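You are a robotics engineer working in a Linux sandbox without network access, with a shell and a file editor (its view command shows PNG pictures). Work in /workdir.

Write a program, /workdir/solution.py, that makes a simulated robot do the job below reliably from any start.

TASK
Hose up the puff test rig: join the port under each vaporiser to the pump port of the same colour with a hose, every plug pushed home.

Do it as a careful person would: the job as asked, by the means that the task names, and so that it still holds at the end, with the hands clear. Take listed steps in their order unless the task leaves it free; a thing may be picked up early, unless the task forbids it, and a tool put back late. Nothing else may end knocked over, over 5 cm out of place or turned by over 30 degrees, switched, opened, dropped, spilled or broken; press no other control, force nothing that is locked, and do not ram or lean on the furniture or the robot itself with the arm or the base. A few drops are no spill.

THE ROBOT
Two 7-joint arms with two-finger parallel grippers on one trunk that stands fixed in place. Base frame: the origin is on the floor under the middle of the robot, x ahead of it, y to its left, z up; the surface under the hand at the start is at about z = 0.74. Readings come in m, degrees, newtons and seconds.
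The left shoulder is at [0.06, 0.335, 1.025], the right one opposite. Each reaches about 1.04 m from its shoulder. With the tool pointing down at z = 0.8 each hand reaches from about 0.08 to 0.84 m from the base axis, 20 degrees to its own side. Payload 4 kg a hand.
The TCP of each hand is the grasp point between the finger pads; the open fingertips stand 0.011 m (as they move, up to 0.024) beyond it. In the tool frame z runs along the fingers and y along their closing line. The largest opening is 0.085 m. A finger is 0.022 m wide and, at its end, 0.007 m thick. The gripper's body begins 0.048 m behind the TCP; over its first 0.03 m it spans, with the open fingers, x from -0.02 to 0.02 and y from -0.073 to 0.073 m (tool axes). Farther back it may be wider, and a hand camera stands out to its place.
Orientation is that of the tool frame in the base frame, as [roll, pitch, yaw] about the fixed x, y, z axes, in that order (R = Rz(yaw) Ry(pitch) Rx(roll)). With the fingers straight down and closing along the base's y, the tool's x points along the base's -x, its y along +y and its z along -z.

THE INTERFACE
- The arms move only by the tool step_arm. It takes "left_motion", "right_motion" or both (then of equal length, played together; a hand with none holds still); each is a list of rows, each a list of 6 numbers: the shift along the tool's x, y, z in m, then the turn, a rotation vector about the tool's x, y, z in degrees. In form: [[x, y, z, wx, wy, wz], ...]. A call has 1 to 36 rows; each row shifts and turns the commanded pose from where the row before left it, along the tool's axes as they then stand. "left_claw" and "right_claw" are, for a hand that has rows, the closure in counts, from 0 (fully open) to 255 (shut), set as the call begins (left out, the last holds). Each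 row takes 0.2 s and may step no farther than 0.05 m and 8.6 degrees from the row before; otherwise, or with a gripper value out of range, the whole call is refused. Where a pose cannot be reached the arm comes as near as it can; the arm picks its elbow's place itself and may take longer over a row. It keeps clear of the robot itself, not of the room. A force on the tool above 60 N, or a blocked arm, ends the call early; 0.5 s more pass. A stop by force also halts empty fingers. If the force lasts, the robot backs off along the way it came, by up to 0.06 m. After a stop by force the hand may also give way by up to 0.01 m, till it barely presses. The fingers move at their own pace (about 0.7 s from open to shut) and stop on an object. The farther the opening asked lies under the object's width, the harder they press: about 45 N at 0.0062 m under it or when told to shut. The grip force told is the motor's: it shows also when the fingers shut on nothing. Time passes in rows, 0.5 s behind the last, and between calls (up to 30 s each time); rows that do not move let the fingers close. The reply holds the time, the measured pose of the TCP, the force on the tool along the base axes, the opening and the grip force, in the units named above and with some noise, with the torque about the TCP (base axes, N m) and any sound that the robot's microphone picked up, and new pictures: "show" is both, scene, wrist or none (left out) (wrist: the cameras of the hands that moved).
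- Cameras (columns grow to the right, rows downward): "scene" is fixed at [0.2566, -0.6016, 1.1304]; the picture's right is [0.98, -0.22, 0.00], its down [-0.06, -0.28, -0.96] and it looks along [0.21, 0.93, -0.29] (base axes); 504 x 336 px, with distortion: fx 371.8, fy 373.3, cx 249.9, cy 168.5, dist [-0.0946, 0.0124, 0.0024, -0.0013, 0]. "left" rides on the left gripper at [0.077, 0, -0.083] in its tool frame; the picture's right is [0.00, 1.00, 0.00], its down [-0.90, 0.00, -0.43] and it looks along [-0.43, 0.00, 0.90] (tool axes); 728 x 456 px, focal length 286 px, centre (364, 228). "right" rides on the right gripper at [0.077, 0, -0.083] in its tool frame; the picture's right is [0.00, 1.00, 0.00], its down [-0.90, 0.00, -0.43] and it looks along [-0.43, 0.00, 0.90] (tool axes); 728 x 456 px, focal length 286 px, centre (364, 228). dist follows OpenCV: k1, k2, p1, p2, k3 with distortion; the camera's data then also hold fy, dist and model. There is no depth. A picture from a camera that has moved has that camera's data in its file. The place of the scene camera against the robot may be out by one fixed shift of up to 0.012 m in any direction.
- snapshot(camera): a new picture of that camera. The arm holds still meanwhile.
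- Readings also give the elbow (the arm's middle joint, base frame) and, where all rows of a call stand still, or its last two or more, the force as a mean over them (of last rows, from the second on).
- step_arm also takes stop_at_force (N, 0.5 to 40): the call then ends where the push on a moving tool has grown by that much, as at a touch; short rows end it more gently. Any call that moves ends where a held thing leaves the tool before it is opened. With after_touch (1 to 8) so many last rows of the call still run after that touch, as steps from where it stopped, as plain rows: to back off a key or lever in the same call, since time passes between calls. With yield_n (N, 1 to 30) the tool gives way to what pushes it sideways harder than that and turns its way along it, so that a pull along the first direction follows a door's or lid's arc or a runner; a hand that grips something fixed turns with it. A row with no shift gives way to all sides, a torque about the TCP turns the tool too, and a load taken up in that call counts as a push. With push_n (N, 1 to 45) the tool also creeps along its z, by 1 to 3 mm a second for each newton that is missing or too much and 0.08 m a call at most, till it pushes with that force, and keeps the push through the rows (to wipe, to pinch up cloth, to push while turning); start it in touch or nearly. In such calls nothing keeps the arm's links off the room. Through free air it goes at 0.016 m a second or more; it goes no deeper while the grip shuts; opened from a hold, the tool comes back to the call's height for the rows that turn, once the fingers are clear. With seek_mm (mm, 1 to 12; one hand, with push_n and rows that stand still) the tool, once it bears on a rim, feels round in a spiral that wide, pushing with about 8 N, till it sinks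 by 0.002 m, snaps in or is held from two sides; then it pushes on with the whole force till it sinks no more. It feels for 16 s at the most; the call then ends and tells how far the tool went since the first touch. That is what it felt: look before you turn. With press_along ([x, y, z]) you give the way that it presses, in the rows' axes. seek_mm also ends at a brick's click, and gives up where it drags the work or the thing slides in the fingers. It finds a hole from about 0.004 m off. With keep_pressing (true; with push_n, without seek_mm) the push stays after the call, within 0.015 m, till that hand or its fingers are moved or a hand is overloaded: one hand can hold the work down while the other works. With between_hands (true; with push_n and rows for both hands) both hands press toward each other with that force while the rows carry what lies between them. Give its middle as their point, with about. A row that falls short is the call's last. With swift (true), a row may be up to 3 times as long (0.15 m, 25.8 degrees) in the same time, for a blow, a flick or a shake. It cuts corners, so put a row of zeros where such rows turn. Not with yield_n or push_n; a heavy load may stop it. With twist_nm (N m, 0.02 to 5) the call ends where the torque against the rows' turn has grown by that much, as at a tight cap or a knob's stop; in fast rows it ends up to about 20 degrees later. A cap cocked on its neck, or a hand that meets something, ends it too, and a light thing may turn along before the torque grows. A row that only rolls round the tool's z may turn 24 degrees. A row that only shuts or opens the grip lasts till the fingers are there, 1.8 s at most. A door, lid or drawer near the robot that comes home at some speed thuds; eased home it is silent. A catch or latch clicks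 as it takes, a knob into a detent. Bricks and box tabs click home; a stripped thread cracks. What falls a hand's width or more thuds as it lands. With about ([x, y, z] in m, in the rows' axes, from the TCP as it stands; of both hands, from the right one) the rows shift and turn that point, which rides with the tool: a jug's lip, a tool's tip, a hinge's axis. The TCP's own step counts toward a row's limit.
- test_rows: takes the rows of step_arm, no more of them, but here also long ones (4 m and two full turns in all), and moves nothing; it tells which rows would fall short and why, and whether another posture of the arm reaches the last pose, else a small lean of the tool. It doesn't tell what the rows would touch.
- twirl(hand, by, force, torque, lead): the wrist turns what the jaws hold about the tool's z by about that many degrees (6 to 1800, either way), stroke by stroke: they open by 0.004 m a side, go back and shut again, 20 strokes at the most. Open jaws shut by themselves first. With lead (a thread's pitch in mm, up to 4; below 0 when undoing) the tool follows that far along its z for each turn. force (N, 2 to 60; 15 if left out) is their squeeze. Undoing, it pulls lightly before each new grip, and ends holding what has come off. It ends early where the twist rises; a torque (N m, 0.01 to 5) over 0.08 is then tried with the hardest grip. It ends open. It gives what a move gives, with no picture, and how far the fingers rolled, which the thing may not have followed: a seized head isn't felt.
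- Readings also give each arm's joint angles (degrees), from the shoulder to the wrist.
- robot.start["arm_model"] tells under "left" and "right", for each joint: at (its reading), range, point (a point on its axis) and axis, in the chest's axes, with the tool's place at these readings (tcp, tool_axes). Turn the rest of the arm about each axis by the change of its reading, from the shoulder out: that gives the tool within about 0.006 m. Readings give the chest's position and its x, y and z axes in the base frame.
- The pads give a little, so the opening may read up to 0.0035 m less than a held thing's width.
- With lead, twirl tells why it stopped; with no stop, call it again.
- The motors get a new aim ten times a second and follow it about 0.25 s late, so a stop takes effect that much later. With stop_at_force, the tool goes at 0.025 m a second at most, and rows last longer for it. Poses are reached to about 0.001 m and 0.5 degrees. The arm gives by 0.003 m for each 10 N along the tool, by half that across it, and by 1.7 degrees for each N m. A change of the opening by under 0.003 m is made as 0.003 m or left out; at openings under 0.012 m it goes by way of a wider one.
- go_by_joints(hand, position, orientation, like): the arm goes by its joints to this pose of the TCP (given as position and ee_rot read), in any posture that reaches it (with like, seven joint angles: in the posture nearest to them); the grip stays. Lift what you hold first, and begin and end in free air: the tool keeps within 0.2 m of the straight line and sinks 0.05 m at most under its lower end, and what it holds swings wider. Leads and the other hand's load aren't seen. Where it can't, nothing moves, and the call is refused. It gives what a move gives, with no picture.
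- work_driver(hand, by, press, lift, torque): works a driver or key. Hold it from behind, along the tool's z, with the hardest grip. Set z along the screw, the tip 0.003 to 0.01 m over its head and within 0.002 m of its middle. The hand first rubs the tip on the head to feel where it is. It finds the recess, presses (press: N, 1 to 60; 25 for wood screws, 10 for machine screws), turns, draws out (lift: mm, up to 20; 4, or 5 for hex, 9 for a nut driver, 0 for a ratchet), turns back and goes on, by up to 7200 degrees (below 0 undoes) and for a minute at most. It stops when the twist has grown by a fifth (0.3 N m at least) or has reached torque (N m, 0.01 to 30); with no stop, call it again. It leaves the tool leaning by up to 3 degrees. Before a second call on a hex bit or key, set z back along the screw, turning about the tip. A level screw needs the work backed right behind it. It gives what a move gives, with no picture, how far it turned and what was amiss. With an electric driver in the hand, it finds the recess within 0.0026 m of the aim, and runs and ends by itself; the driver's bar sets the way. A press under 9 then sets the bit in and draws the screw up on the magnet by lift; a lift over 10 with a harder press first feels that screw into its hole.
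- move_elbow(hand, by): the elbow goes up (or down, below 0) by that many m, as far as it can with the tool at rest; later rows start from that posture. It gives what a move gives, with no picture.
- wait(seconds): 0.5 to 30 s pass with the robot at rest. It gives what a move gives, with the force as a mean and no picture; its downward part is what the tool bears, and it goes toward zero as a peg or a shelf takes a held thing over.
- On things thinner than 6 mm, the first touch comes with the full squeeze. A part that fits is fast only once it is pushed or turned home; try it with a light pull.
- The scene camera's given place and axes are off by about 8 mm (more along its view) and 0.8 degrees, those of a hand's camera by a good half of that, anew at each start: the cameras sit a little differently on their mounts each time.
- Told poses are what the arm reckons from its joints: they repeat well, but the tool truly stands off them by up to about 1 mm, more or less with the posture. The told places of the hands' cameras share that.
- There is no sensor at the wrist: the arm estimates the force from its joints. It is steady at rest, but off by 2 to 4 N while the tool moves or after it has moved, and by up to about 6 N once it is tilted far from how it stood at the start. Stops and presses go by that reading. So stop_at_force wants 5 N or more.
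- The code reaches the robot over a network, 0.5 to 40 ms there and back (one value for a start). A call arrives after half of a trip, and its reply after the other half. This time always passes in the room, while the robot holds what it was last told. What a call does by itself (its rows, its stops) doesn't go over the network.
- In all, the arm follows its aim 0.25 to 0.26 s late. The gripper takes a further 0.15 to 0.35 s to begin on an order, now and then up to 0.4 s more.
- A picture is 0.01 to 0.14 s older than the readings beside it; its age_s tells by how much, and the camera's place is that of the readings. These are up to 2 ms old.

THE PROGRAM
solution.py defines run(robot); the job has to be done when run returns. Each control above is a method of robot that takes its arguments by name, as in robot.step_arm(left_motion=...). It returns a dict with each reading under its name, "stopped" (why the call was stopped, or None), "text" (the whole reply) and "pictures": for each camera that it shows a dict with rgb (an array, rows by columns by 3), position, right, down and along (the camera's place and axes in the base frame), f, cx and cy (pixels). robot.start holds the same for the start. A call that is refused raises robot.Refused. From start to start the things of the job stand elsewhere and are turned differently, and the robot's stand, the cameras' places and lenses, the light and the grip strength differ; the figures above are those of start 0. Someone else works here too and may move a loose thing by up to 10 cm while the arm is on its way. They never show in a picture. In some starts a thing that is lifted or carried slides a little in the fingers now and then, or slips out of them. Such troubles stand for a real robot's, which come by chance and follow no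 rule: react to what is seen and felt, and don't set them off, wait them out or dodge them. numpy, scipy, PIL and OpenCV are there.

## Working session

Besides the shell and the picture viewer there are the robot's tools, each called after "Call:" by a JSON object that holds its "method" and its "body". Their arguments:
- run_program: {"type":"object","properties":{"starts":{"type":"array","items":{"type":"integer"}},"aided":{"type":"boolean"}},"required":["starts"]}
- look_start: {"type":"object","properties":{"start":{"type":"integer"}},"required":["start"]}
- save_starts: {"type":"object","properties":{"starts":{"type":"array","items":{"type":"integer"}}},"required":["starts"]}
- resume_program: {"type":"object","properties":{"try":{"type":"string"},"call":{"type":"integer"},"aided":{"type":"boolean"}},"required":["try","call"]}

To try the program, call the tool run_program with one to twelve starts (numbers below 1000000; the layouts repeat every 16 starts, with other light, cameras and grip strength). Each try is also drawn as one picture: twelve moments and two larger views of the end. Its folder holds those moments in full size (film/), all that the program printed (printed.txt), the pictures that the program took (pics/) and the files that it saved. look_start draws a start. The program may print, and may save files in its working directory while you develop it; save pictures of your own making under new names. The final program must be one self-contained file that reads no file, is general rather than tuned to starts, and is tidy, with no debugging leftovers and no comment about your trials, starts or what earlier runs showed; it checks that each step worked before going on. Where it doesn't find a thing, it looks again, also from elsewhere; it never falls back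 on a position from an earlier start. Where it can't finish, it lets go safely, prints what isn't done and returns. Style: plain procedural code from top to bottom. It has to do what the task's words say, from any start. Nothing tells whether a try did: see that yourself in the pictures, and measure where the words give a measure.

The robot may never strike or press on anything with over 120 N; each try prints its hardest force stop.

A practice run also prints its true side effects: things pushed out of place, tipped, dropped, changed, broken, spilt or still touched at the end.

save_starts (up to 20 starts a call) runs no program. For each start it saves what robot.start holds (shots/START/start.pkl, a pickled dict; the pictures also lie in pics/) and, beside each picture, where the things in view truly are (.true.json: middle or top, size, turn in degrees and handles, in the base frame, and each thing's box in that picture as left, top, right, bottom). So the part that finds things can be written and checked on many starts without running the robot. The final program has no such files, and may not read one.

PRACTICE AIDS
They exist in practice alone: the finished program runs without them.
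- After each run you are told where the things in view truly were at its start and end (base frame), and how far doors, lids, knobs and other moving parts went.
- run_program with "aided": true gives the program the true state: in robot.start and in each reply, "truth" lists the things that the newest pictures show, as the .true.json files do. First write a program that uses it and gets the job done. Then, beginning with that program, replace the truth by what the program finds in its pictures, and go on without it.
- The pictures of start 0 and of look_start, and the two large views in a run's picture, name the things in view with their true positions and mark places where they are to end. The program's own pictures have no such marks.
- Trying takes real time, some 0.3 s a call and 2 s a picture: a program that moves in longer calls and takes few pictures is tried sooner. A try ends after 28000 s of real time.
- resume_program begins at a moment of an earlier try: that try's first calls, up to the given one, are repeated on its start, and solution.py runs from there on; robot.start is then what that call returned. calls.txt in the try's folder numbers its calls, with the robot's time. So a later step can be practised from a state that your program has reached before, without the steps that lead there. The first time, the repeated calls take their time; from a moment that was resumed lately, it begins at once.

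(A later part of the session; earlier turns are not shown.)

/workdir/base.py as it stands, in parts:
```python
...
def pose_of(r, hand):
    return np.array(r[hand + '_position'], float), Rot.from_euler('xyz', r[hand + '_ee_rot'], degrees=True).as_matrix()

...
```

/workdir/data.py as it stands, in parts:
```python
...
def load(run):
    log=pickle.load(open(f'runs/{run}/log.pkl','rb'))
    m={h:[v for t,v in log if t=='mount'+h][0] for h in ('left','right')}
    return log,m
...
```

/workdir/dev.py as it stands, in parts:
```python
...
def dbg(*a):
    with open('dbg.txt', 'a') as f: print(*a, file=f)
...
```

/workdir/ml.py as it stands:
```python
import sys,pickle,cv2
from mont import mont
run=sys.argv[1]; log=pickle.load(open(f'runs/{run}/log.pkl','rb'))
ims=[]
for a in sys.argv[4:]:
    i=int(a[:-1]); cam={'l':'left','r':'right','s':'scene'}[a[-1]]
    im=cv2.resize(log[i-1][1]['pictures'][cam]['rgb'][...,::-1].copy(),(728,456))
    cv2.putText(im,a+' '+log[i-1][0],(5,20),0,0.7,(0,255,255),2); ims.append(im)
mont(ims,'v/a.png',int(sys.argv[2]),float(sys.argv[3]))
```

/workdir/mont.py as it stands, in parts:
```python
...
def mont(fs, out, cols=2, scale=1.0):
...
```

View /workdir/runs/015_start14/film.png

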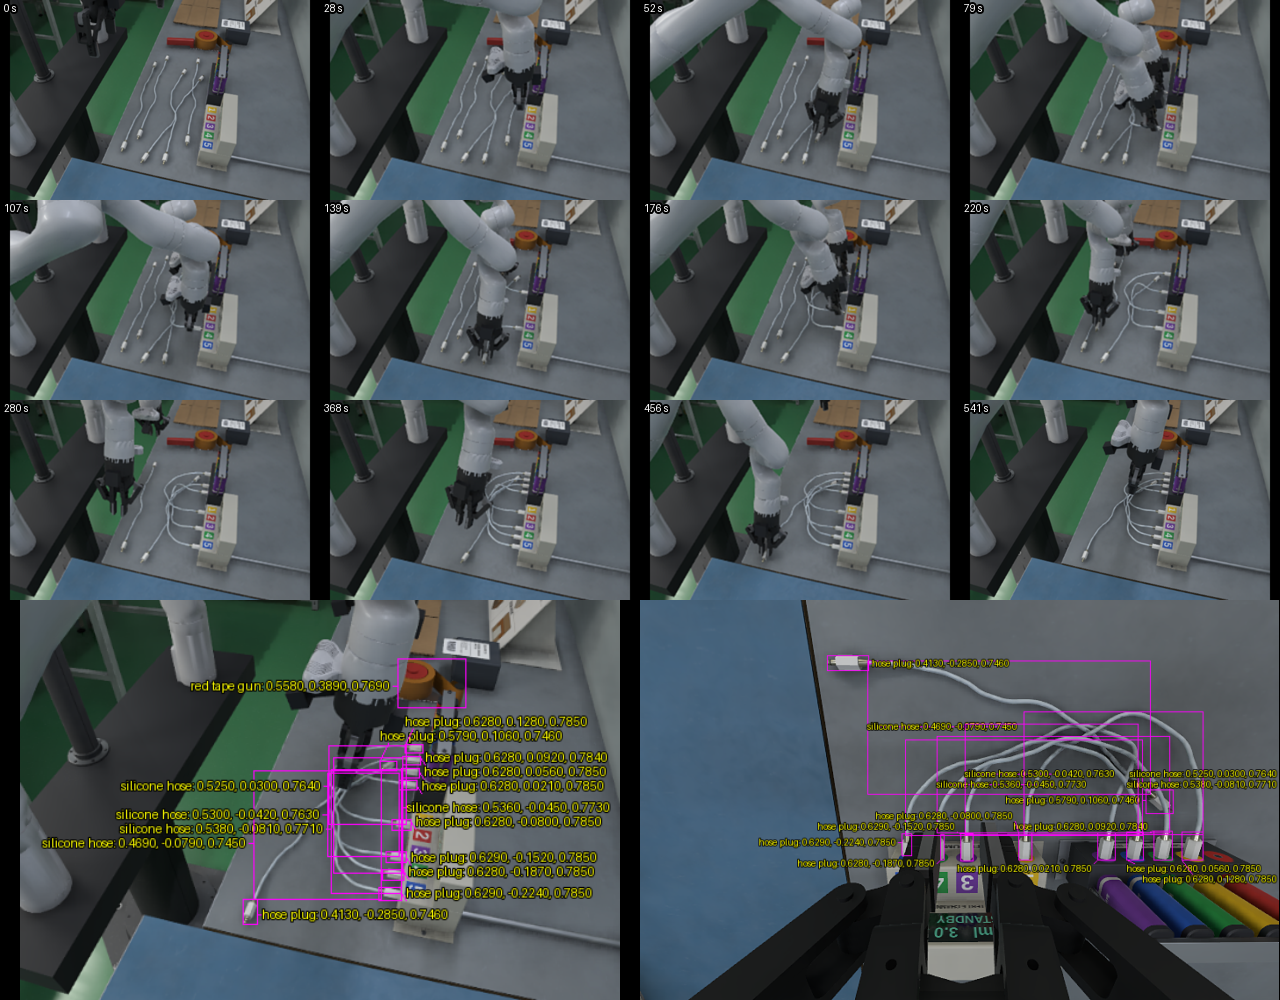

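```bash
cd /workdir && sed -n 1,200p runs/015_start5/dbg.txt | grep -n -A7 -m1 "option push" | cut -c1-220; grep -A7 "option push" runs/015_start5/dbg.txt | tail -16 | cut -c1-200; grep -A7 -m2 "option push" runs/015_start14/dbg.txt | tail -8 | cut -c1-200;  grep -A7 -m1 "option push" runs/015_start2/dbg.txt | tail -8 | cut -c1-200; grep survey runs/015_start5/dbg.txt | grep -v survey_rig
```

```text
22:option push_aside 0.101 [601. 336.]
23-12 push_aside l 0.6176 0.3304 0.9265 | -180.0 7.9 173.9 F -0.3 -0.3 0.0 w 0.0 t 30.1 
24-12 push_aside r 0.4899 -0.1799 1.0055 | 179.9 9.8 149.9 F 1.0 0.7 0.6 w 0.0196 t 30.1 
25-13 push_aside l 0.6187 0.3303 0.8265 | 179.9 7.9 174.0 F -1.12 -0.03 0.28 w 0.0 t 31.9 
26-14 push_aside l 0.6189 0.3304 0.7967 | -180.0 8.5 174.1 F -0.4 -0.2 3.0 w 0.0 t 34.2 row 9 (left hand): the force on the too
27-NOTE push aside left [-33.   3.   0.] over 30.4
28-15 rise l 0.6185 0.331 0.926 | -180.0 8.5 174.1 F -1.2 0.7 1.4 w 0.0 t 35.7 
29-16 look_over l 0.5358 0.25 0.9701 | -179.9 -8.0 -179.9 F -0.12 -0.07 1.38 w 0.02 t 37.8 
170 push_aside l 0.6187 0.3306 0.925 | -179.8 7.7 173.3 F -0.4 -0.4 0.6 w 0.0 t 374.4 
170 push_aside r 0.4898 -0.1812 1.0051 | -179.8 9.9 150.2 F 1.5 0.9 -0.2 w 0.0191 t 374.4 
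171 push_aside l 0.6178 0.3298 0.8272 | 179.9 8.1 173.3 F -0.24 -0.02 1.28 w 0.0 t 376.1 
172 push_aside l 0.6179 0.3299 0.7963 | -179.9 8.8 173.3 F -1.5 0.7 1.8 w 0.0 t 378.5 row 10 (left hand): the force on the to
NOTE push aside left [-76.   9.   0.] over 30.0
173 rise l 0.6183 0.3297 0.9252 | 179.9 8.1 173.3 F -3.0 -1.2 -0.4 w 0.0 t 380.1 
174 look_over l 0.5355 0.2509 0.9697 | 179.9 -8.0 179.9 F -0.93 1.24 0.02 w 0.02 t 382.2 
--
option push_aside 0.221 [601. 336.]
175 push_aside l 0.6198 0.3213 0.9261 | -179.8 7.9 173.0 F -0.3 1.3 1.6 w 0.0 t 385.5 
175 push_aside r 0.4894 -0.1808 1.0056 | 179.7 10.1 150.0 F 1.8 0.7 -1.2 w 0.0191 t 385.5 
176 push_aside l 0.6197 0.321 0.826 | -179.9 8.0 173.0 F -0.13 -0.49 -0.93 w 0.0 t 387.3 
177 push_aside l 0.6203 0.3214 0.8024 | -179.9 8.1 173.0 F -1.2 -0.8 0.9 w 0.0 t 389.1 row 7 (left hand): the force on the too
NOTE push aside left [-76.   9.   0.] over 36.1
178 rise l 0.6195 0.3224 0.9254 | -179.9 8.1 173.1 F -0.9 -0.8 0.1 w 0.0 t 390.7 
179 look_over l 0.5355 0.2491 0.9691 | 179.8 -7.9 -179.9 F -0.78 -0.35 -0.36 w 0.02 t 392.8 
option push_aside 0.177 [578. 103.]
181 push_aside l 0.5828 0.0945 0.9254 | -150.0 -0.1 -126.9 F 0.2 -1.6 0.1 w 0.0 t 395.9 
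181 push_aside r 0.4904 -0.3303 1.0052 | 179.9 10.0 150.1 F -0.9 1.1 -1.2 w 0.0205 t 395.9 
182 push_aside l 0.5822 0.0958 0.8249 | -150.2 -0.2 -126.5 F -0.38 -0.67 0.29 w 0.0 t 397.6 
183 push_aside l 0.5829 0.0942 0.8026 | -149.7 0.2 -126.6 F 1.1 0.9 3.8 w 0.0 t 399.5 row 7 (left hand): the force on the too
NOTE push aside left [-65.  48.   0.] over 37.2
184 rise l 0.5825 0.0953 0.9198 | -149.8 0.2 -126.5 F 1.2 -0.1 -0.4 w 0.0 t 401.0 
185 look_over l 0.5359 0.0993 0.9699 | 179.8 -8.3 179.9 F 1.01 -0.25 0.47 w 0.0201 t 404.1 
option push_aside 0.157 [567. -65.]
183 push_aside l 0.488 0.3692 1.0058 | -179.9 10.0 -149.8 F 0.4 -0.3 1.7 w 0.0204 t 408.9 
183 push_aside r 0.5713 -0.0569 0.9258 | 149.8 0.1 126.2 F -0.6 -0.2 -0.1 w 0.0 t 408.9 
184 push_aside r 0.5704 -0.0575 0.8251 | 150.0 0.1 126.3 F -0.24 0.19 0.17 w 0.0 t 410.6 
185 push_aside r 0.5723 -0.0573 0.7964 | 149.9 0.0 126.6 F 1.0 -0.8 1.4 w 0.0 t 412.9 row 9 (right hand): the force on the to
NOTE push aside right [-49. -36.   0.] over 31.0
186 rise r 0.5713 -0.0573 0.9187 | 150.0 0.0 126.5 F 0.2 -0.4 -1.0 w 0.0 t 414.5 
187 look_over l 0.5338 0.1996 0.9696 | -179.8 -8.2 -179.8 F 1.05 -1.06 0.79 w 0.0204 t 417.4 
survey left 26 0.37 [6.399e-01 2.425e-01 7.853e-01 7.000e-04 3.640e-02]
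survey right 27 0.18 [ 6.386e-01 -2.600e-03  7.855e-01  3.000e-04  3.590e-02]
```

```bash
cd /workdir && awk '/option fit_hose/{n++} n==1' runs/015_start3/dbg.txt | cut -c1-230 | head -90
```

```text
option fit_hose 0.101 [541. 163.]
33 pick l 0.5419 0.1505 0.9263 | -179.8 20.0 -87.7 F -1.5 0.9 -0.6 w 0.02 t 75.4 
33 pick r 0.5571 -0.2575 0.9258 | -179.8 19.9 93.4 F 1.0 -1.2 1.1 w 0.0204 t 75.4 
34 pick l 0.5414 0.1499 0.8257 | -179.8 20.0 -87.9 F -1.06 -0.59 1.43 w 0.02 t 77.1 
34 pick r 0.558 -0.2575 0.8256 | 179.7 20.3 93.8 F 0.48 1.01 0.28 w 0.0204 t 77.1 
refit left along 3.3 across 1.1 turn -3.3 score 0.73
refit right along 0.3 across 0.9 turn -1.3 score 0.75
35 pick l 0.5397 0.1508 0.7858 | 179.8 19.9 -90.4 F 0.91 0.32 1.0 w 0.02 t 79.8 
35 pick r 0.5586 -0.256 0.7862 | 180.0 19.8 92.9 F -0.15 -1.05 1.28 w 0.0204 t 79.8 
36 pick l 0.5392 0.1507 0.7667 | 179.8 19.9 -90.4 F -0.7 1.0 2.2 w 0.02 t 81.8 row 7 (left hand): the force on the too
37 pick r 0.5586 -0.2564 0.7668 | 180.0 19.8 92.9 F 0.4 -0.5 0.0 w 0.0204 t 83.9 row 7 (right hand): the force on the to
38 pick l 0.5394 0.1508 0.7667 | 179.8 19.9 -90.4 F -0.1 1.1 1.2 w 0.02 t 84.6 
38 pick r 0.5587 -0.2566 0.7668 | 180.0 19.8 92.9 F 0.5 -0.7 -0.4 w 0.0204 t 84.6 
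39 pick l 0.5396 0.1509 0.7676 | 179.8 19.9 -90.4 F 0.02 1.6 0.9 w 0.0153 t 86.7 
39 pick r 0.5586 -0.2566 0.7669 | 180.0 19.8 92.9 F 0.69 -0.57 -0.16 w 0.0148 t 86.7 
40 carry l 0.5413 0.1477 0.7912 | 179.8 19.9 -88.0 F 1.5 1.2 -1.0 w 0.0153 t 87.8 
40 carry r 0.5572 -0.2546 0.7914 | 179.8 20.3 93.4 F -0.3 -0.9 -0.7 w 0.0148 t 87.8 
41 carry l 0.5386 0.1436 0.7992 | -179.6 20.1 -89.7 F 0.91 2.42 -1.02 w 0.0153 t 89.2 
41 carry r 0.5385 -0.2512 0.7977 | -179.7 20.0 90.1 F 0.66 -1.23 -0.5 w 0.0148 t 89.2 
42 one_hose l 0.5385 0.1531 0.7999 | -179.6 19.9 -90.0 F 1.8 -1.5 -0.9 w 0.0153 t 90.8 row 5 (left hand): the force on the too
42 one_hose r 0.5393 -0.2605 0.7988 | -179.9 19.5 90.2 F 0.5 0.5 0.0 w 0.0148 t 90.8 row 5 (left hand): the force on the too
span 0.4388
43 carry l 0.539 0.1284 0.8597 | 179.9 20.2 -90.0 F 0.3 1.4 -0.8 w 0.0153 t 91.9 
43 carry r 0.5388 -0.2358 0.8583 | -179.8 20.7 89.8 F 0.2 -2.0 -0.6 w 0.0148 t 91.9 
44 carry l 0.5507 0.0239 0.8632 | -179.8 20.0 179.4 F 1.9 -0.2 0.7 w 0.0153 t 95.2 
44 carry r 0.5518 -0.1499 0.8656 | 179.7 20.0 179.6 F 1.4 -0.3 0.6 w 0.0148 t 95.2 
45 carry l 0.5873 0.0218 0.834 | 180.0 19.8 178.9 F -0.5 -1.0 1.2 w 0.0153 t 96.1 
45 carry r 0.588 -0.1503 0.8348 | 179.7 20.0 179.5 F 3.1 0.0 0.2 w 0.0148 t 96.1 
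46 carry l 0.5919 0.022 0.8038 | 179.7 20.1 178.9 F 0.76 -0.78 2.21 w 0.0153 t 97.8 
46 carry r 0.5937 -0.1503 0.8053 | -179.7 20.2 -180.0 F 1.3 -0.7 0.5 w 0.0148 t 97.8 
INHAND left [-2.1  2.1 -1.4] 90 0.0153
INHAND right [-1.  -1.6 -0.8] 90 0.0148
47 carry l 0.5964 0.0221 0.8039 | -179.9 19.9 179.0 F 0.32 -1.08 1.21 w 0.0153 t 99.0 
48 carry l 0.6047 0.0221 0.8035 | -179.9 19.9 179.0 F 0.2 -0.4 1.6 w 0.0153 t 100.8 row 6 (left hand): the force on the too
49 press l 0.6051 0.0213 0.8032 | 179.9 19.0 179.0 F -11.37 0.91 3.42 w 0.0153 t 102.3 
START left 0 depth 4.2 off [-0.3 -0.9]
50 press l 0.6044 0.0229 0.8046 | -179.8 20.4 179.1 F -4.86 -0.95 0.49 w 0.0153 t 103.8 
51 carry r 0.5965 -0.1503 0.8058 | 179.8 19.9 179.8 F 1.51 0.48 0.39 w 0.0148 t 104.9 
52 carry r 0.6059 -0.1503 0.8059 | 179.9 19.7 -180.0 F 1.1 1.5 0.3 w 0.0148 t 106.5 row 5 (right hand): the force on the to
53 press r 0.6089 -0.1499 0.806 | -179.8 19.0 179.5 F -9.88 0.97 3.09 w 0.0148 t 108.0 
START right 0 depth 6.8 off [0.6 0.4]
54 press r 0.6087 -0.1499 0.8058 | -179.9 19.4 179.5 F -3.37 2.7 -2.56 w 0.0148 t 109.5 
NOTE B
55 press l 0.6051 0.0208 0.8017 | -179.7 19.1 178.8 F -20.91 1.2 3.7 w 0.0153 t 114.3 
PUSH left 20 depth 4.3 False lean 19
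56 press l 0.6056 0.0199 0.8003 | 179.7 18.4 178.6 F -23.95 2.07 4.69 w 0.0153 t 119.0 
PUSH left 24 depth 4.5 False lean 18
57 press l 0.6067 0.0201 0.799 | 179.8 17.9 178.6 F -27.39 3.49 1.02 w 0.0132 t 123.7 
PUSH left 28 depth 5.4 False lean 18
58 press l 0.6069 0.0195 0.7987 | 179.8 17.5 178.5 F -29.6 2.96 3.32 w 0.0132 t 128.4 
PUSH left 31 depth 5.5 False lean 18
59 press l 0.6076 0.0187 0.7982 | 179.6 17.4 178.3 F -33.42 3.43 3.91 w 0.0132 t 133.1 
PUSH left 34 depth 6.2 False lean 17
60 press l 0.6051 0.0219 0.8016 | 180.0 23.1 178.7 F -11.1 -1.99 -1.07 w 0.0132 t 134.6 
NOTE C
61 press r 0.6087 -0.15 0.8062 | -179.9 19.6 179.4 F -2.62 3.18 -2.91 w 0.0148 t 136.2 
62 plug_in l 0.6051 0.0219 0.8017 | 180.0 23.1 178.7 F 0.72 -1.76 1.19 w 0.0216 t 138.5 
62 plug_in r 0.6087 -0.15 0.8062 | -179.9 19.5 179.4 F 0.95 1.25 0.23 w 0.0224 t 138.5 
63 shove_home l 0.5925 0.0235 0.8007 | 179.8 2.8 179.2 F 0.96 -0.07 0.72 w 0.0216 t 140.2 
64 shove_home l 0.5925 0.0234 0.8007 | 179.8 2.8 179.2 F 0.9 -0.23 0.5 w 0.0097 t 142.1 
65 shove_home l 0.6123 0.0232 0.8012 | 179.8 2.8 179.2 F -0.9 -0.6 2.6 w 0.0097 t 144.0 
66 shove_home l 0.6123 0.0232 0.8012 | 179.8 2.8 179.2 F -0.77 -0.55 2.06 w 0.0216 t 146.0 
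67 shove_home r 0.5898 -0.1507 0.8012 | -179.9 2.2 -179.9 F 1.51 0.04 0.36 w 0.0224 t 147.7 
68 shove_home r 0.5897 -0.1505 0.8011 | -179.9 2.3 -179.9 F 2.41 -0.59 0.32 w 0.0088 t 149.6 
69 shove_home r 0.5967 -0.1503 0.8002 | -179.9 1.7 179.8 F -0.7 -0.1 -0.7 w 0.0088 t 151.2 row 5 (right hand): the force on the to
70 press r 0.5988 -0.1496 0.8005 | -179.8 -0.4 179.2 F -19.26 -2.48 1.38 w 0.0088 t 155.9 
PUSH shove right 20 depth 7.2 False
71 press r 0.6003 -0.1489 0.8009 | -179.6 -0.7 178.9 F -24.75 -2.14 1.6 w 0.0092 t 160.6 
PUSH shove right 24 depth 8.6 False
72 press r 0.6041 -0.1495 0.8017 | -179.3 -1.3 179.5 F -28.24 -2.7 1.99 w 0.0092 t 165.3 
     ['heard: snap']
PUSH shove right 28 depth 12.3 True
73 press r 0.6032 -0.1503 0.8043 | -179.8 0.6 179.1 F -6.68 0.57 -1.67 w 0.0088 t 166.8 
74 shove_home r 0.6032 -0.1502 0.8043 | -179.8 0.5 179.1 F 0.67 0.47 1.43 w 0.022 t 169.2 
75 plug_in l 0.608 0.0229 0.8414 | 179.8 2.8 179.2 F 1.1 0.74 -0.27 w 0.0216 t 170.7 
75 plug_in r 0.6014 -0.1506 0.8457 | 180.0 1.0 179.1 F 0.17 -0.45 -1.08 w 0.022 t 170.7 
76 rise l 0.6071 0.0233 0.9242 | 179.8 2.9 179.3 F 1.5 0.6 -1.3 w 0.0216 t 171.9 
76 rise r 0.6009 -0.1506 0.9234 | 180.0 1.0 179.1 F 1.6 0.4 -0.3 w 0.022 t 171.9 
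77 look_over l 0.5356 0.1011 0.9701 | -180.0 -8.1 180.0 F -0.07 -1.07 1.45 w 0.0216 t 173.5 
77 look_over r 0.5345 -0.1587 0.9701 | -179.7 -7.7 179.9 F -0.69 -0.23 -0.1 w 0.0188 t 173.5 
plugs 616,39,5(0.68) 539,216,114(0.87) 381,189,91(0.89) 496,163,101(0.88) 454,220,72(0.85) 382,-244,-90(0.87) 601,-207,-90(0.83) 399,-205,-87(0.86) 457,-258,-109(0.87) pairs [(4, 7, 4), (3, 8, 5), (2, 5, 4), (1, 6, 4)]
option push_aside 0.101 [ 601. -207.]
78 push_aside l 0.4874 0.2709 1.0038 | -179.7 10.0 -150.0 F 0.4 0.0 0.4 w 0.0216 t 176.7 
78 push_aside r 0.6183 -0.2034 0.9252 | 179.8 7.7 179.5 F 0.5 0.6 0.6 w 0.0 t 176.7 
79 push_aside r 0.6181 -0.2026 0.8269 | -179.8 8.0 179.6 F 1.98 0.65 0.76 w 0.0 t 178.4 
80 push_aside r 0.619 -0.203 0.7661 | -179.8 8.0 179.6 F 2.09 1.48 0.96 w 0.0 t 181.9 
NOTE push aside right [-85.   0.   0.] over -0.2
81 push_aside r 0.5338 -0.2027 0.7672 | 179.9 8.0 179.8 F 2.1 0.7 0.3 w 0.0 t 186.2 
82 push_aside r 0.5355 -0.2023 0.7672 | 179.9 8.0 179.9 F 1.4 -0.8 -1.6 w 0.0 t 186.9 
83 rise r 0.5361 -0.2025 0.9255 | 179.9 8.0 179.9 F -0.2 0.2 1.3 w 0.0 t 188.8 
```

```bash
cd /workdir && grep -B3 INHAND runs/015_start3/dbg.txt | grep -E "carry l|INHAND" | cut -c1-140; cat mont.py; python3 ml.py 015_start3 2 1.0 46l 46r
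```

```text
46 carry l 0.5919 0.022 0.8038 | 179.7 20.1 178.9 F 0.76 -0.78 2.21 w 0.0153 t 97.8 
INHAND left [-2.1  2.1 -1.4] 90 0.0153
INHAND right [-1.  -1.6 -0.8] 90 0.0148
98 carry l 0.5942 0.1289 0.804 | 179.9 20.0 179.1 F 2.22 0.0 1.61 w 0.0153 t 219.7 
INHAND left [-1.7  1.3 -0.5] 93 0.0153
INHAND right [-0.3 -1.1 -0.9] 93 0.0148
141 carry l 0.5922 0.0573 0.8041 | 179.8 19.8 178.9 F 0.64 0.79 1.6 w 0.0153 t 314.0 
INHAND left [-1.6  1.9 -1.5] 90 0.0153
INHAND right [ 0.4 -1.9 -0.7] 90 0.0148
191 carry l 0.5931 0.0579 0.8044 | -180.0 20.1 178.8 F 2.02 0.74 0.93 w 0.0148 t 415.6 
INHAND left [-0.9  1.4 -0.7] 90 0.0148
INHAND right [ 0.3 -1.1 -0.5] 90 0.0148
240 carry l 0.5926 0.0568 0.8035 | 180.0 19.8 179.0 F 0.95 -0.3 1.06 w 0.0127 t 513.8 
INHAND left [2.  1.4 3.9] 66 0.0127
INHAND right [-0.5 -1.5  2.1] 75 0.0144
336 carry l 0.5933 0.0924 0.8045 | -179.8 20.1 179.2 F -0.89 1.13 0.67 w 0.0148 t 769.2 
INHAND left [-0.9  0.9 -0.9] 90 0.0148
INHAND right [ 0.4 -1.9 -0.7] 90 0.0148
395 carry l 0.5943 0.164 0.8047 | 179.8 20.0 178.8 F 0.67 1.07 2.72 w 0.0148 t 925.6 
INHAND left [-0.6  1.2 -0.9] 90 0.0148
INHAND right [ 0.2 -1.  -0.8] 90 0.0148
import sys, cv2, numpy as np, os
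def mont(fs, out, cols=2, scale=1.0):
    ims=[]
    for f in fs:
        im=cv2.imread(f) if isinstance(f,str) else f.copy()
        if isinstance(f,str):
            im=cv2.resize(im,(728,456)) if im.shape[:2]!=(456,728) else im
            cv2.putText(im,os.path.basename(f)[:-4],(5,20),0,0.7,(0,255,255),2)
        ims.append(im)
    while len(ims)%cols: ims.append(np.zeros_like(ims[0]))
    m=np.vstack([np.hstack(ims[i:i+cols]) for i in range(0,len(ims),cols)])
    cv2.imwrite(out,cv2.resize(m,None,fx=scale,fy=scale,interpolation=cv2.INTER_AREA if scale<1 else cv2.INTER_CUBIC))
if __name__=='__main__':
    mont(sys.argv[4:],sys.argv[1],int(sys.argv[2]),float(sys.argv[3]))
```

View /workdir/v/a.png

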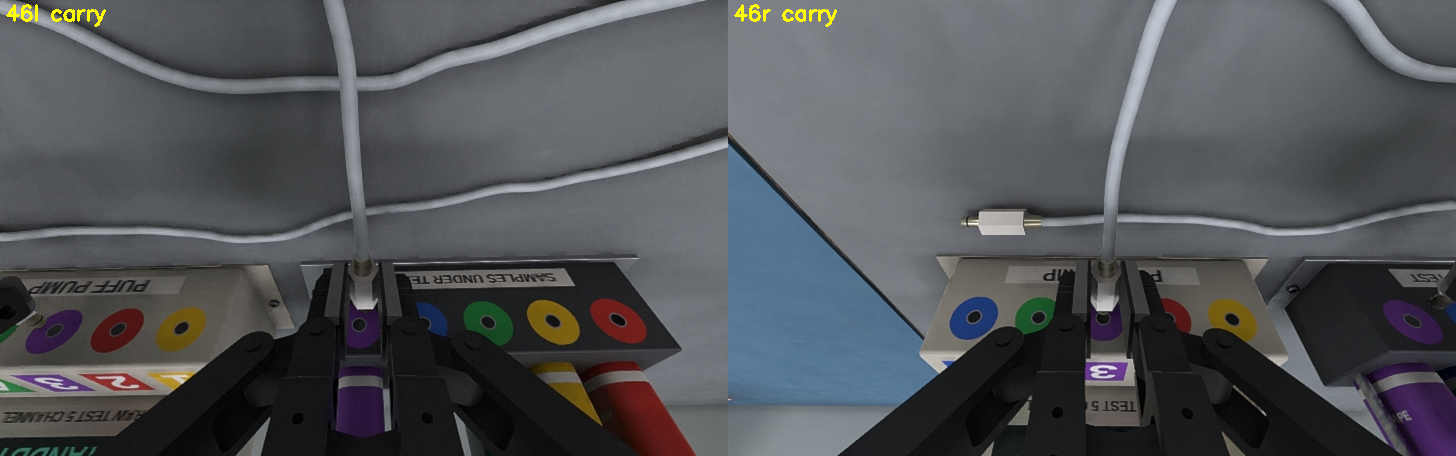

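```bash
cd /workdir && tail -32 runs/015_start3/dbg.txt | cut -c1-200; python3 - <<'E'
import pickle
log=pickle.load(open('runs/015_start5/log.pkl','rb'))
for tag,r in log:
    T=r.get('truth')
    if T:
        T=T['things'] if isinstance(T,dict) else T
        for t in T:
            if 'hose' not in t['name']: print({k:v for k,v in t.items() if k not in('box',)})
        break
E
```

```text
434 push_aside l 0.5158 0.0626 0.8245 | -179.9 -0.1 -148.8 F 0.58 1.84 1.46 w 0.0 t 1026.0 
     ['stops so far: 5']
435 push_aside l 0.5155 0.0624 0.7643 | 179.7 0.0 -148.8 F 2.33 2.58 3.18 w 0.0 t 1029.3 
     ['stops so far: 5']
NOTE push aside left [-19.  32.   0.] over -0.7
436 push_aside l 0.4987 0.0924 0.766 | 179.9 0.1 -148.8 F 5.6 -2.2 1.0 w 0.0 t 1031.7 
     ['stops so far: 5']
437 push_aside l 0.4991 0.0921 0.7661 | 179.8 0.1 -148.8 F 4.5 -1.2 0.6 w 0.0 t 1032.4 
     ['stops so far: 5']
438 rise l 0.5172 0.093 0.9049 | -178.2 1.9 -147.9 F 36.6 -2.8 -38.0 w 0.0 t 1034.1 
     ['stops so far: 5']
439 look_over l 0.5325 0.0895 0.9069 | -176.2 1.1 -154.7 F 16.4 -4.8 -16.5 w 0.0192 t 1035.1 row 3 (left hand): the force on the too
439 look_over r 0.4987 -0.2927 0.9982 | -179.9 6.2 156.4 F -1.2 0.2 0.4 w 0.0196 t 1035.1 row 3 (left hand): the force on the too
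     ['stops so far: 6, the hardest at 60 N']
NOTE port empty left 1
plugs 484,105,55(0.88) 601,72,33(0.62) pairs []
option fit_end 0.302 [484. 105.]
440 pick l 0.5108 0.0912 0.9126 | -176.5 13.5 -136.2 F -0.1 0.2 3.0 w 0.0204 t 1038.0 row 5 (left hand): the force on the too
440 pick r 0.4911 -0.3172 1.0027 | -179.7 8.6 152.2 F -0.7 -0.8 0.6 w 0.0196 t 1038.0 row 5 (left hand): the force on the too
     ['stops so far: 7, the hardest at 65 N']
441 pick l 0.4761 0.0975 0.822 | 178.9 19.5 -125.0 F 1.03 0.27 2.1 w 0.0176 t 1039.7 
     ['stops so far: 7, the hardest at 65 N']
refit left along -2.3 across 0.2 turn 0.4 score 0.78
442 pick l 0.4758 0.093 0.786 | 179.9 20.0 -124.6 F 3.27 1.28 2.27 w 0.0176 t 1042.3 
     ['stops so far: 7, the hardest at 65 N']
443 pick l 0.4771 0.0929 0.7714 | -179.6 20.2 -124.3 F 3.3 2.3 3.2 w 0.0176 t 1044.2 row 7 (left hand): the force on the too
     ['stops so far: 7, the hardest at 65 N']
PICK FAILED ['left']
444 pick l 0.4761 0.0933 0.7713 | -179.6 20.1 -124.6 F 4.15 2.58 3.03 w 0.0209 t 1045.7 
     ['stops so far: 7, the hardest at 65 N']
445 rise l 0.4935 0.0982 0.9074 | -178.8 20.7 -123.3 F 40.2 -0.5 -39.7 w 0.0232 t 1048.0 
     ['stops so far: 7, the hardest at 65 N']
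{'name': 'red tape gun', 'centre': [0.558, 0.539, 0.769], 'size': [0.307, 0.125, 0.058], 'yaw': 10.0, 'tilt': 0, 'foot_top_z': [0.74, 0.798], 'handles': [[0.469, 0.506, 0.769]]}
```

View /workdir/runs/015_start3/film.png

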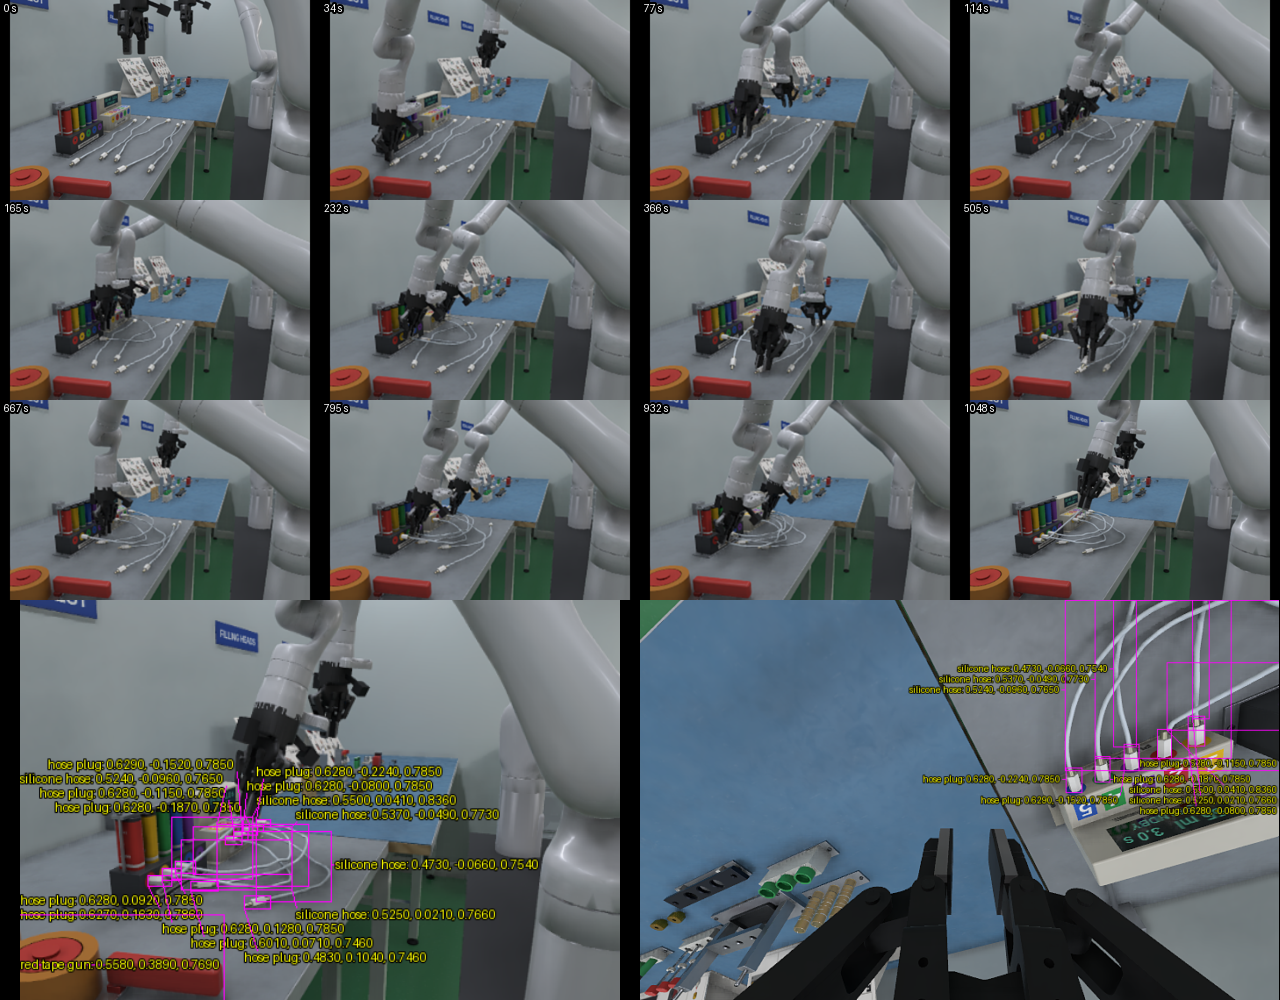

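```bash
cd /workdir && cat > t11.py <<'E'
import pickle,glob,re,sys
from job import *
import job
def things(r):
    T=r.get('truth') or []
    return T['things'] if isinstance(T,dict) else T
S=[]
for d in sorted(glob.glob('runs/01[45]*')):
    log=pickle.load(open(d+'/log.pkl','rb')); L=open(d+'/dbg.txt').read().split('\n')
    cell=[r for t,r in log if t=='cell'][0]
    for i,l in enumerate(L):
        if l.startswith('INHAND'):
            h=l.split()[1]; j=i
            while not re.match(r'\d+ carry',L[j]): j-=1
            n=int(L[j].split()[0]); r=log[n-1][1]
            p,R=pose_of(r,h)
            t=min([t for t in things(r) if t['name']=='hose plug'],key=lambda t:np.linalg.norm(p-t['centre']))
            port=int(np.abs(cell['rows'][h]['ports'][:,1]-p[1]).argmin())
            st=[x for x in L[i:i+60] if x.startswith('START '+h)]
            err=[float(x) for x in re.findall(r'-?\d+\.\d*',l)[:3]]
            S.append(dict(run=d[5:],n=n,hand=h,pic=r['pictures'][h],p=p,R=R,true=t,port=port,row=cell['rows'][h],mount=cell['mount'][h],w=r[h+'_grip_width'],start=st[0] if st else '',err=err))
pickle.dump(S,open('v/pre.pkl','wb'))
print(len(S))
E
python3 t11.py; python3 - <<'E'
import pickle,cv2,numpy as np
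from mont import mont
S=pickle.load(open('/workdir/v/pre.pkl','rb'))
ims=[]
sel=[s for s in S if s['true']['tilt']!=90 or s['w']>0.015 or s['w']<0.014]+S[::6]
for s in sel[:32]:
    im=cv2.resize(s['pic']['rgb'][245:345,329:399,::-1].copy(),None,fx=3,fy=3,interpolation=cv2.INTER_CUBIC)
    cv2.putText(im,'%s %d%s'%(s['run'][9:],s['n'],s['hand'][0]),(2,12),0,0.45,(0,255,255),1)
    cv2.putText(im,'%d %d %.1f'%(s['true']['tilt'],s['true']['yaw'],1000*s['w']),(2,28),0,0.45,(0,255,255),1)
    cv2.putText(im,str(s['err']),(2,290),0,0.45,(0,255,255),1)
    ims.append(im)
mont(ims,'/workdir/v/a.png',8,1.0)
print(S[0]['true'])
E
```

```text
100
{'name': 'hose plug', 'centre': [0.556, 0.221, 0.785], 'size': [0.013, 0.015, 0.045], 'yaw': 154.0, 'tilt': 90, 'foot_top_z': [0.778, 0.791]}
```

View /workdir/v/a.png

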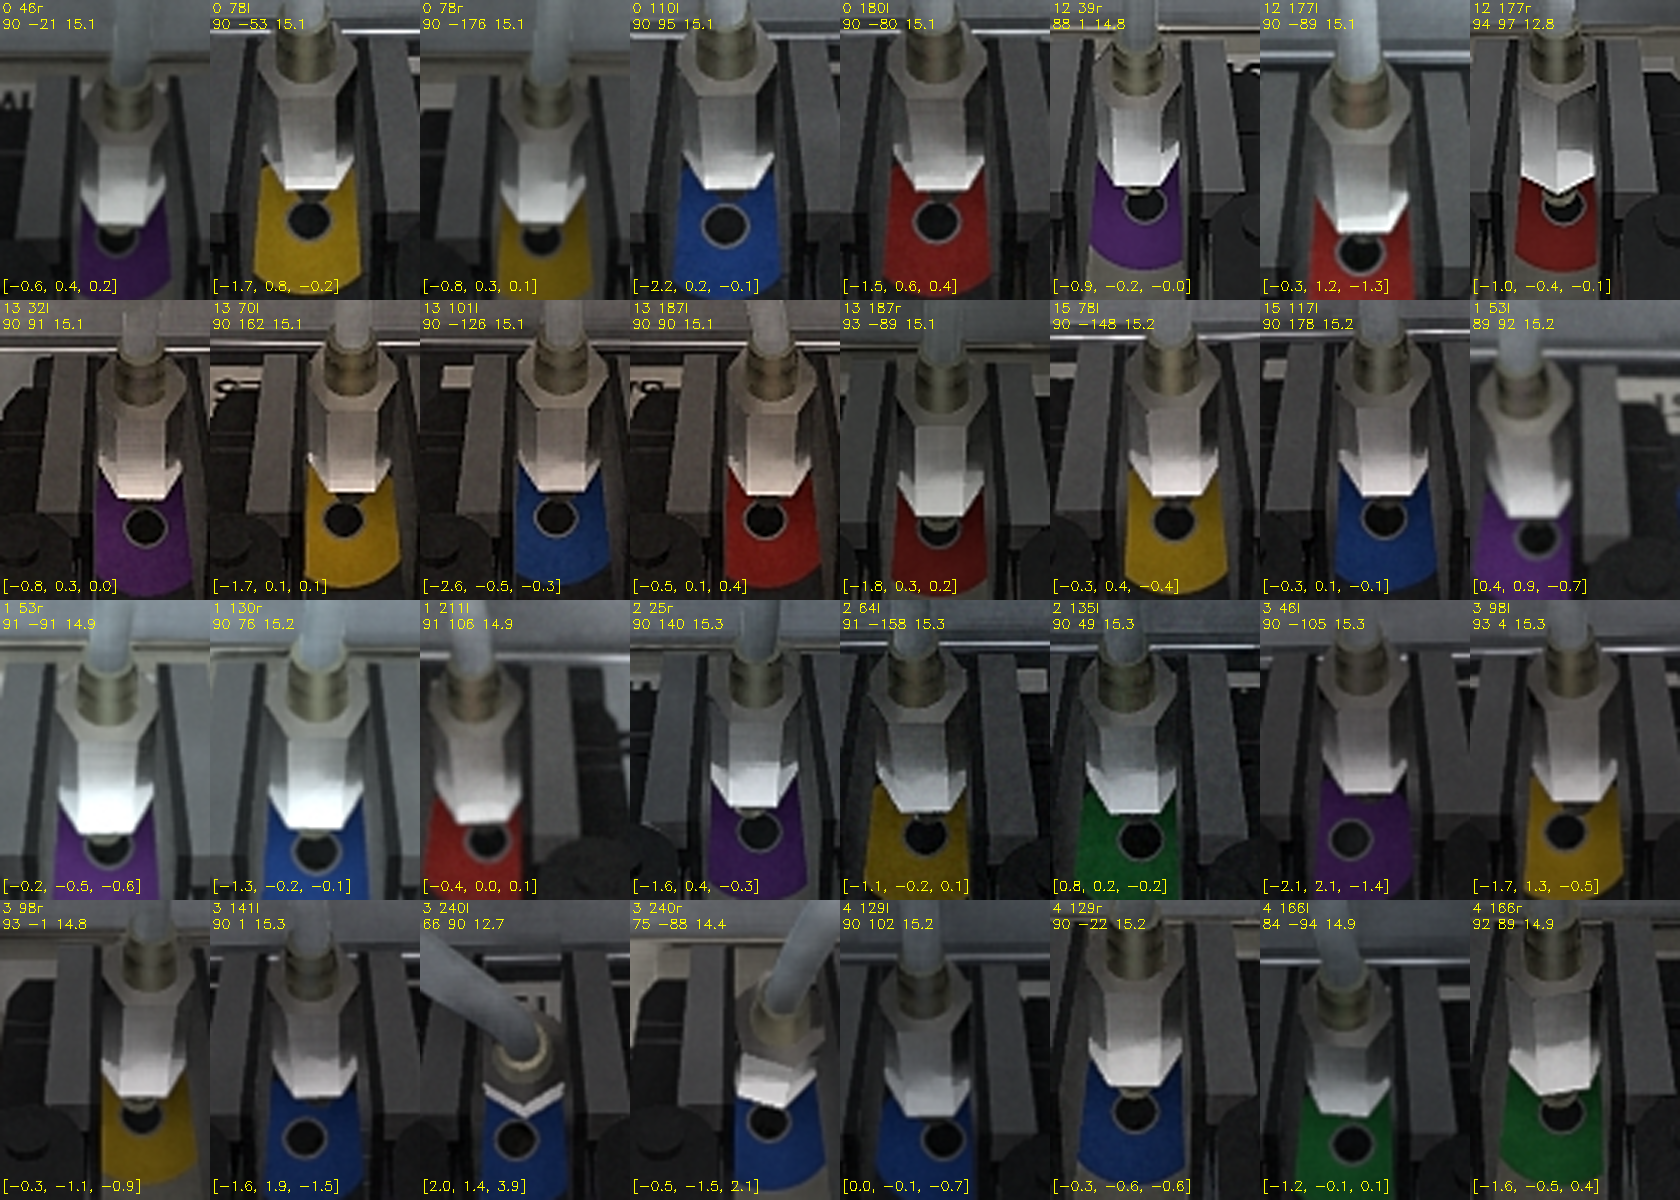

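```bash
cd /workdir && awk '$1>=224 && $1<=240 && $1+0==$1' runs/015_start3/dbg.txt | cut -c1-150; grep -E "look_over l" runs/015_start3/dbg.txt | awk '{printf "%s ",$1}'; python3 ml.py 015_start3 2 1.0 226l 228l 240l 240r
```

```text
224 push_aside l 0.5063 0.1956 0.7651 | 180.0 0.1 -139.8 F 0.6 0.6 -0.1 w 0.0 t 478.7 
225 rise l 0.5062 0.1954 0.9236 | 180.0 0.2 -139.8 F 0.0 0.4 0.9 w 0.0 t 480.5 
226 look_over l 0.5336 0.1007 0.9696 | -179.9 -8.2 180.0 F -0.02 0.02 0.88 w 0.02 t 482.9 
226 look_over r 0.5348 -0.1594 0.9699 | -179.7 -8.0 179.7 F 0.62 -1.39 0.4 w 0.0204 t 482.9 
227 pick l 0.5033 0.1806 0.9263 | -179.8 19.9 -32.9 F -0.3 1.0 1.7 w 0.02 t 490.1 
227 pick r 0.4688 -0.1355 0.926 | 179.9 19.7 37.7 F 1.1 -0.8 -0.2 w 0.0204 t 490.1 
228 pick l 0.5014 0.181 0.8253 | -179.8 19.9 -33.0 F -1.0 -0.29 -0.05 w 0.02 t 491.8 
228 pick r 0.4692 -0.1352 0.8254 | 180.0 20.1 37.8 F 0.19 -0.43 -0.58 w 0.0204 t 491.8 
229 pick l 0.502 0.1811 0.7857 | 179.9 20.2 -28.3 F 0.99 -0.08 -0.68 w 0.02 t 494.5 
229 pick r 0.4696 -0.1359 0.7858 | -180.0 20.1 36.2 F -0.69 -0.64 -0.6 w 0.0204 t 494.5 
230 pick l 0.5024 0.1799 0.7665 | 179.9 20.2 -28.3 F 1.6 0.5 1.5 w 0.02 t 496.5 row 7 (left hand): the force on the too
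231 pick r 0.4698 -0.1356 0.7668 | -179.9 20.2 36.3 F 0.3 -3.5 -0.7 w 0.0204 t 498.5 row 7 (right hand): the force on the to
232 pick l 0.5025 0.1798 0.7666 | 179.9 20.2 -28.3 F 1.7 0.2 1.0 w 0.02 t 499.2 
232 pick r 0.4699 -0.1355 0.7669 | -180.0 20.1 36.3 F 0.3 -3.5 -1.3 w 0.0204 t 499.2 
233 pick l 0.5028 0.1799 0.7674 | 179.9 20.2 -28.3 F 1.34 0.29 0.75 w 0.0127 t 501.4 
233 pick r 0.47 -0.1355 0.767 | -180.0 20.1 36.3 F 0.0 -2.6 -0.98 w 0.0144 t 501.4 
234 carry l 0.5015 0.1785 0.7916 | 179.9 20.0 -32.8 F 0.1 0.6 -2.2 w 0.0127 t 502.5 
234 carry r 0.4698 -0.1334 0.7919 | -179.9 19.9 37.8 F 0.0 -1.6 -1.0 w 0.0144 t 502.5 
235 carry l 0.4282 0.2195 0.7981 | -179.9 20.0 -90.0 F 0.06 1.26 -0.32 w 0.0127 t 505.2 
235 carry r 0.4284 -0.1741 0.7983 | -179.9 20.1 89.9 F -0.11 0.24 1.25 w 0.0144 t 505.2 
236 one_hose l 0.4292 0.2263 0.7997 | -179.8 19.8 -90.2 F -0.7 -2.5 -0.8 w 0.0127 t 506.6 row 4 (left hand): the force on the too
236 one_hose r 0.4287 -0.1798 0.7985 | 179.9 19.7 90.0 F -0.3 2.7 0.7 w 0.0144 t 506.6 row 4 (left hand): the force on the too
237 carry l 0.4291 0.2013 0.8594 | -180.0 20.3 -90.1 F 1.6 0.2 0.2 w 0.0127 t 507.9 
237 carry r 0.4287 -0.1546 0.8578 | -179.9 20.3 90.1 F 0.2 0.0 -1.6 w 0.0144 t 507.9 
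238 carry l 0.5512 0.0586 0.863 | -179.9 20.1 179.5 F 1.7 -1.0 1.8 w 0.0127 t 511.2 
238 carry r 0.5507 -0.2227 0.8658 | 179.9 19.8 179.2 F 1.0 0.1 0.6 w 0.0144 t 511.2 
239 carry l 0.5869 0.0579 0.8338 | 180.0 19.8 179.1 F 0.9 -1.3 1.9 w 0.0127 t 512.1 
239 carry r 0.5869 -0.2218 0.8352 | -179.7 20.3 -179.6 F 0.5 -0.4 -0.3 w 0.0144 t 512.1 
240 carry l 0.5926 0.0568 0.8035 | 180.0 19.8 179.0 F 0.95 -0.3 1.06 w 0.0127 t 513.8 
240 carry r 0.5929 -0.2224 0.8057 | 179.9 20.1 179.6 F 1.85 0.39 1.28 w 0.0144 t 513.8 
11 18 25 32 77 84 120 127 162 170 177 212 219 226 277 292 307 315 322 366 381 417 432 439 
```

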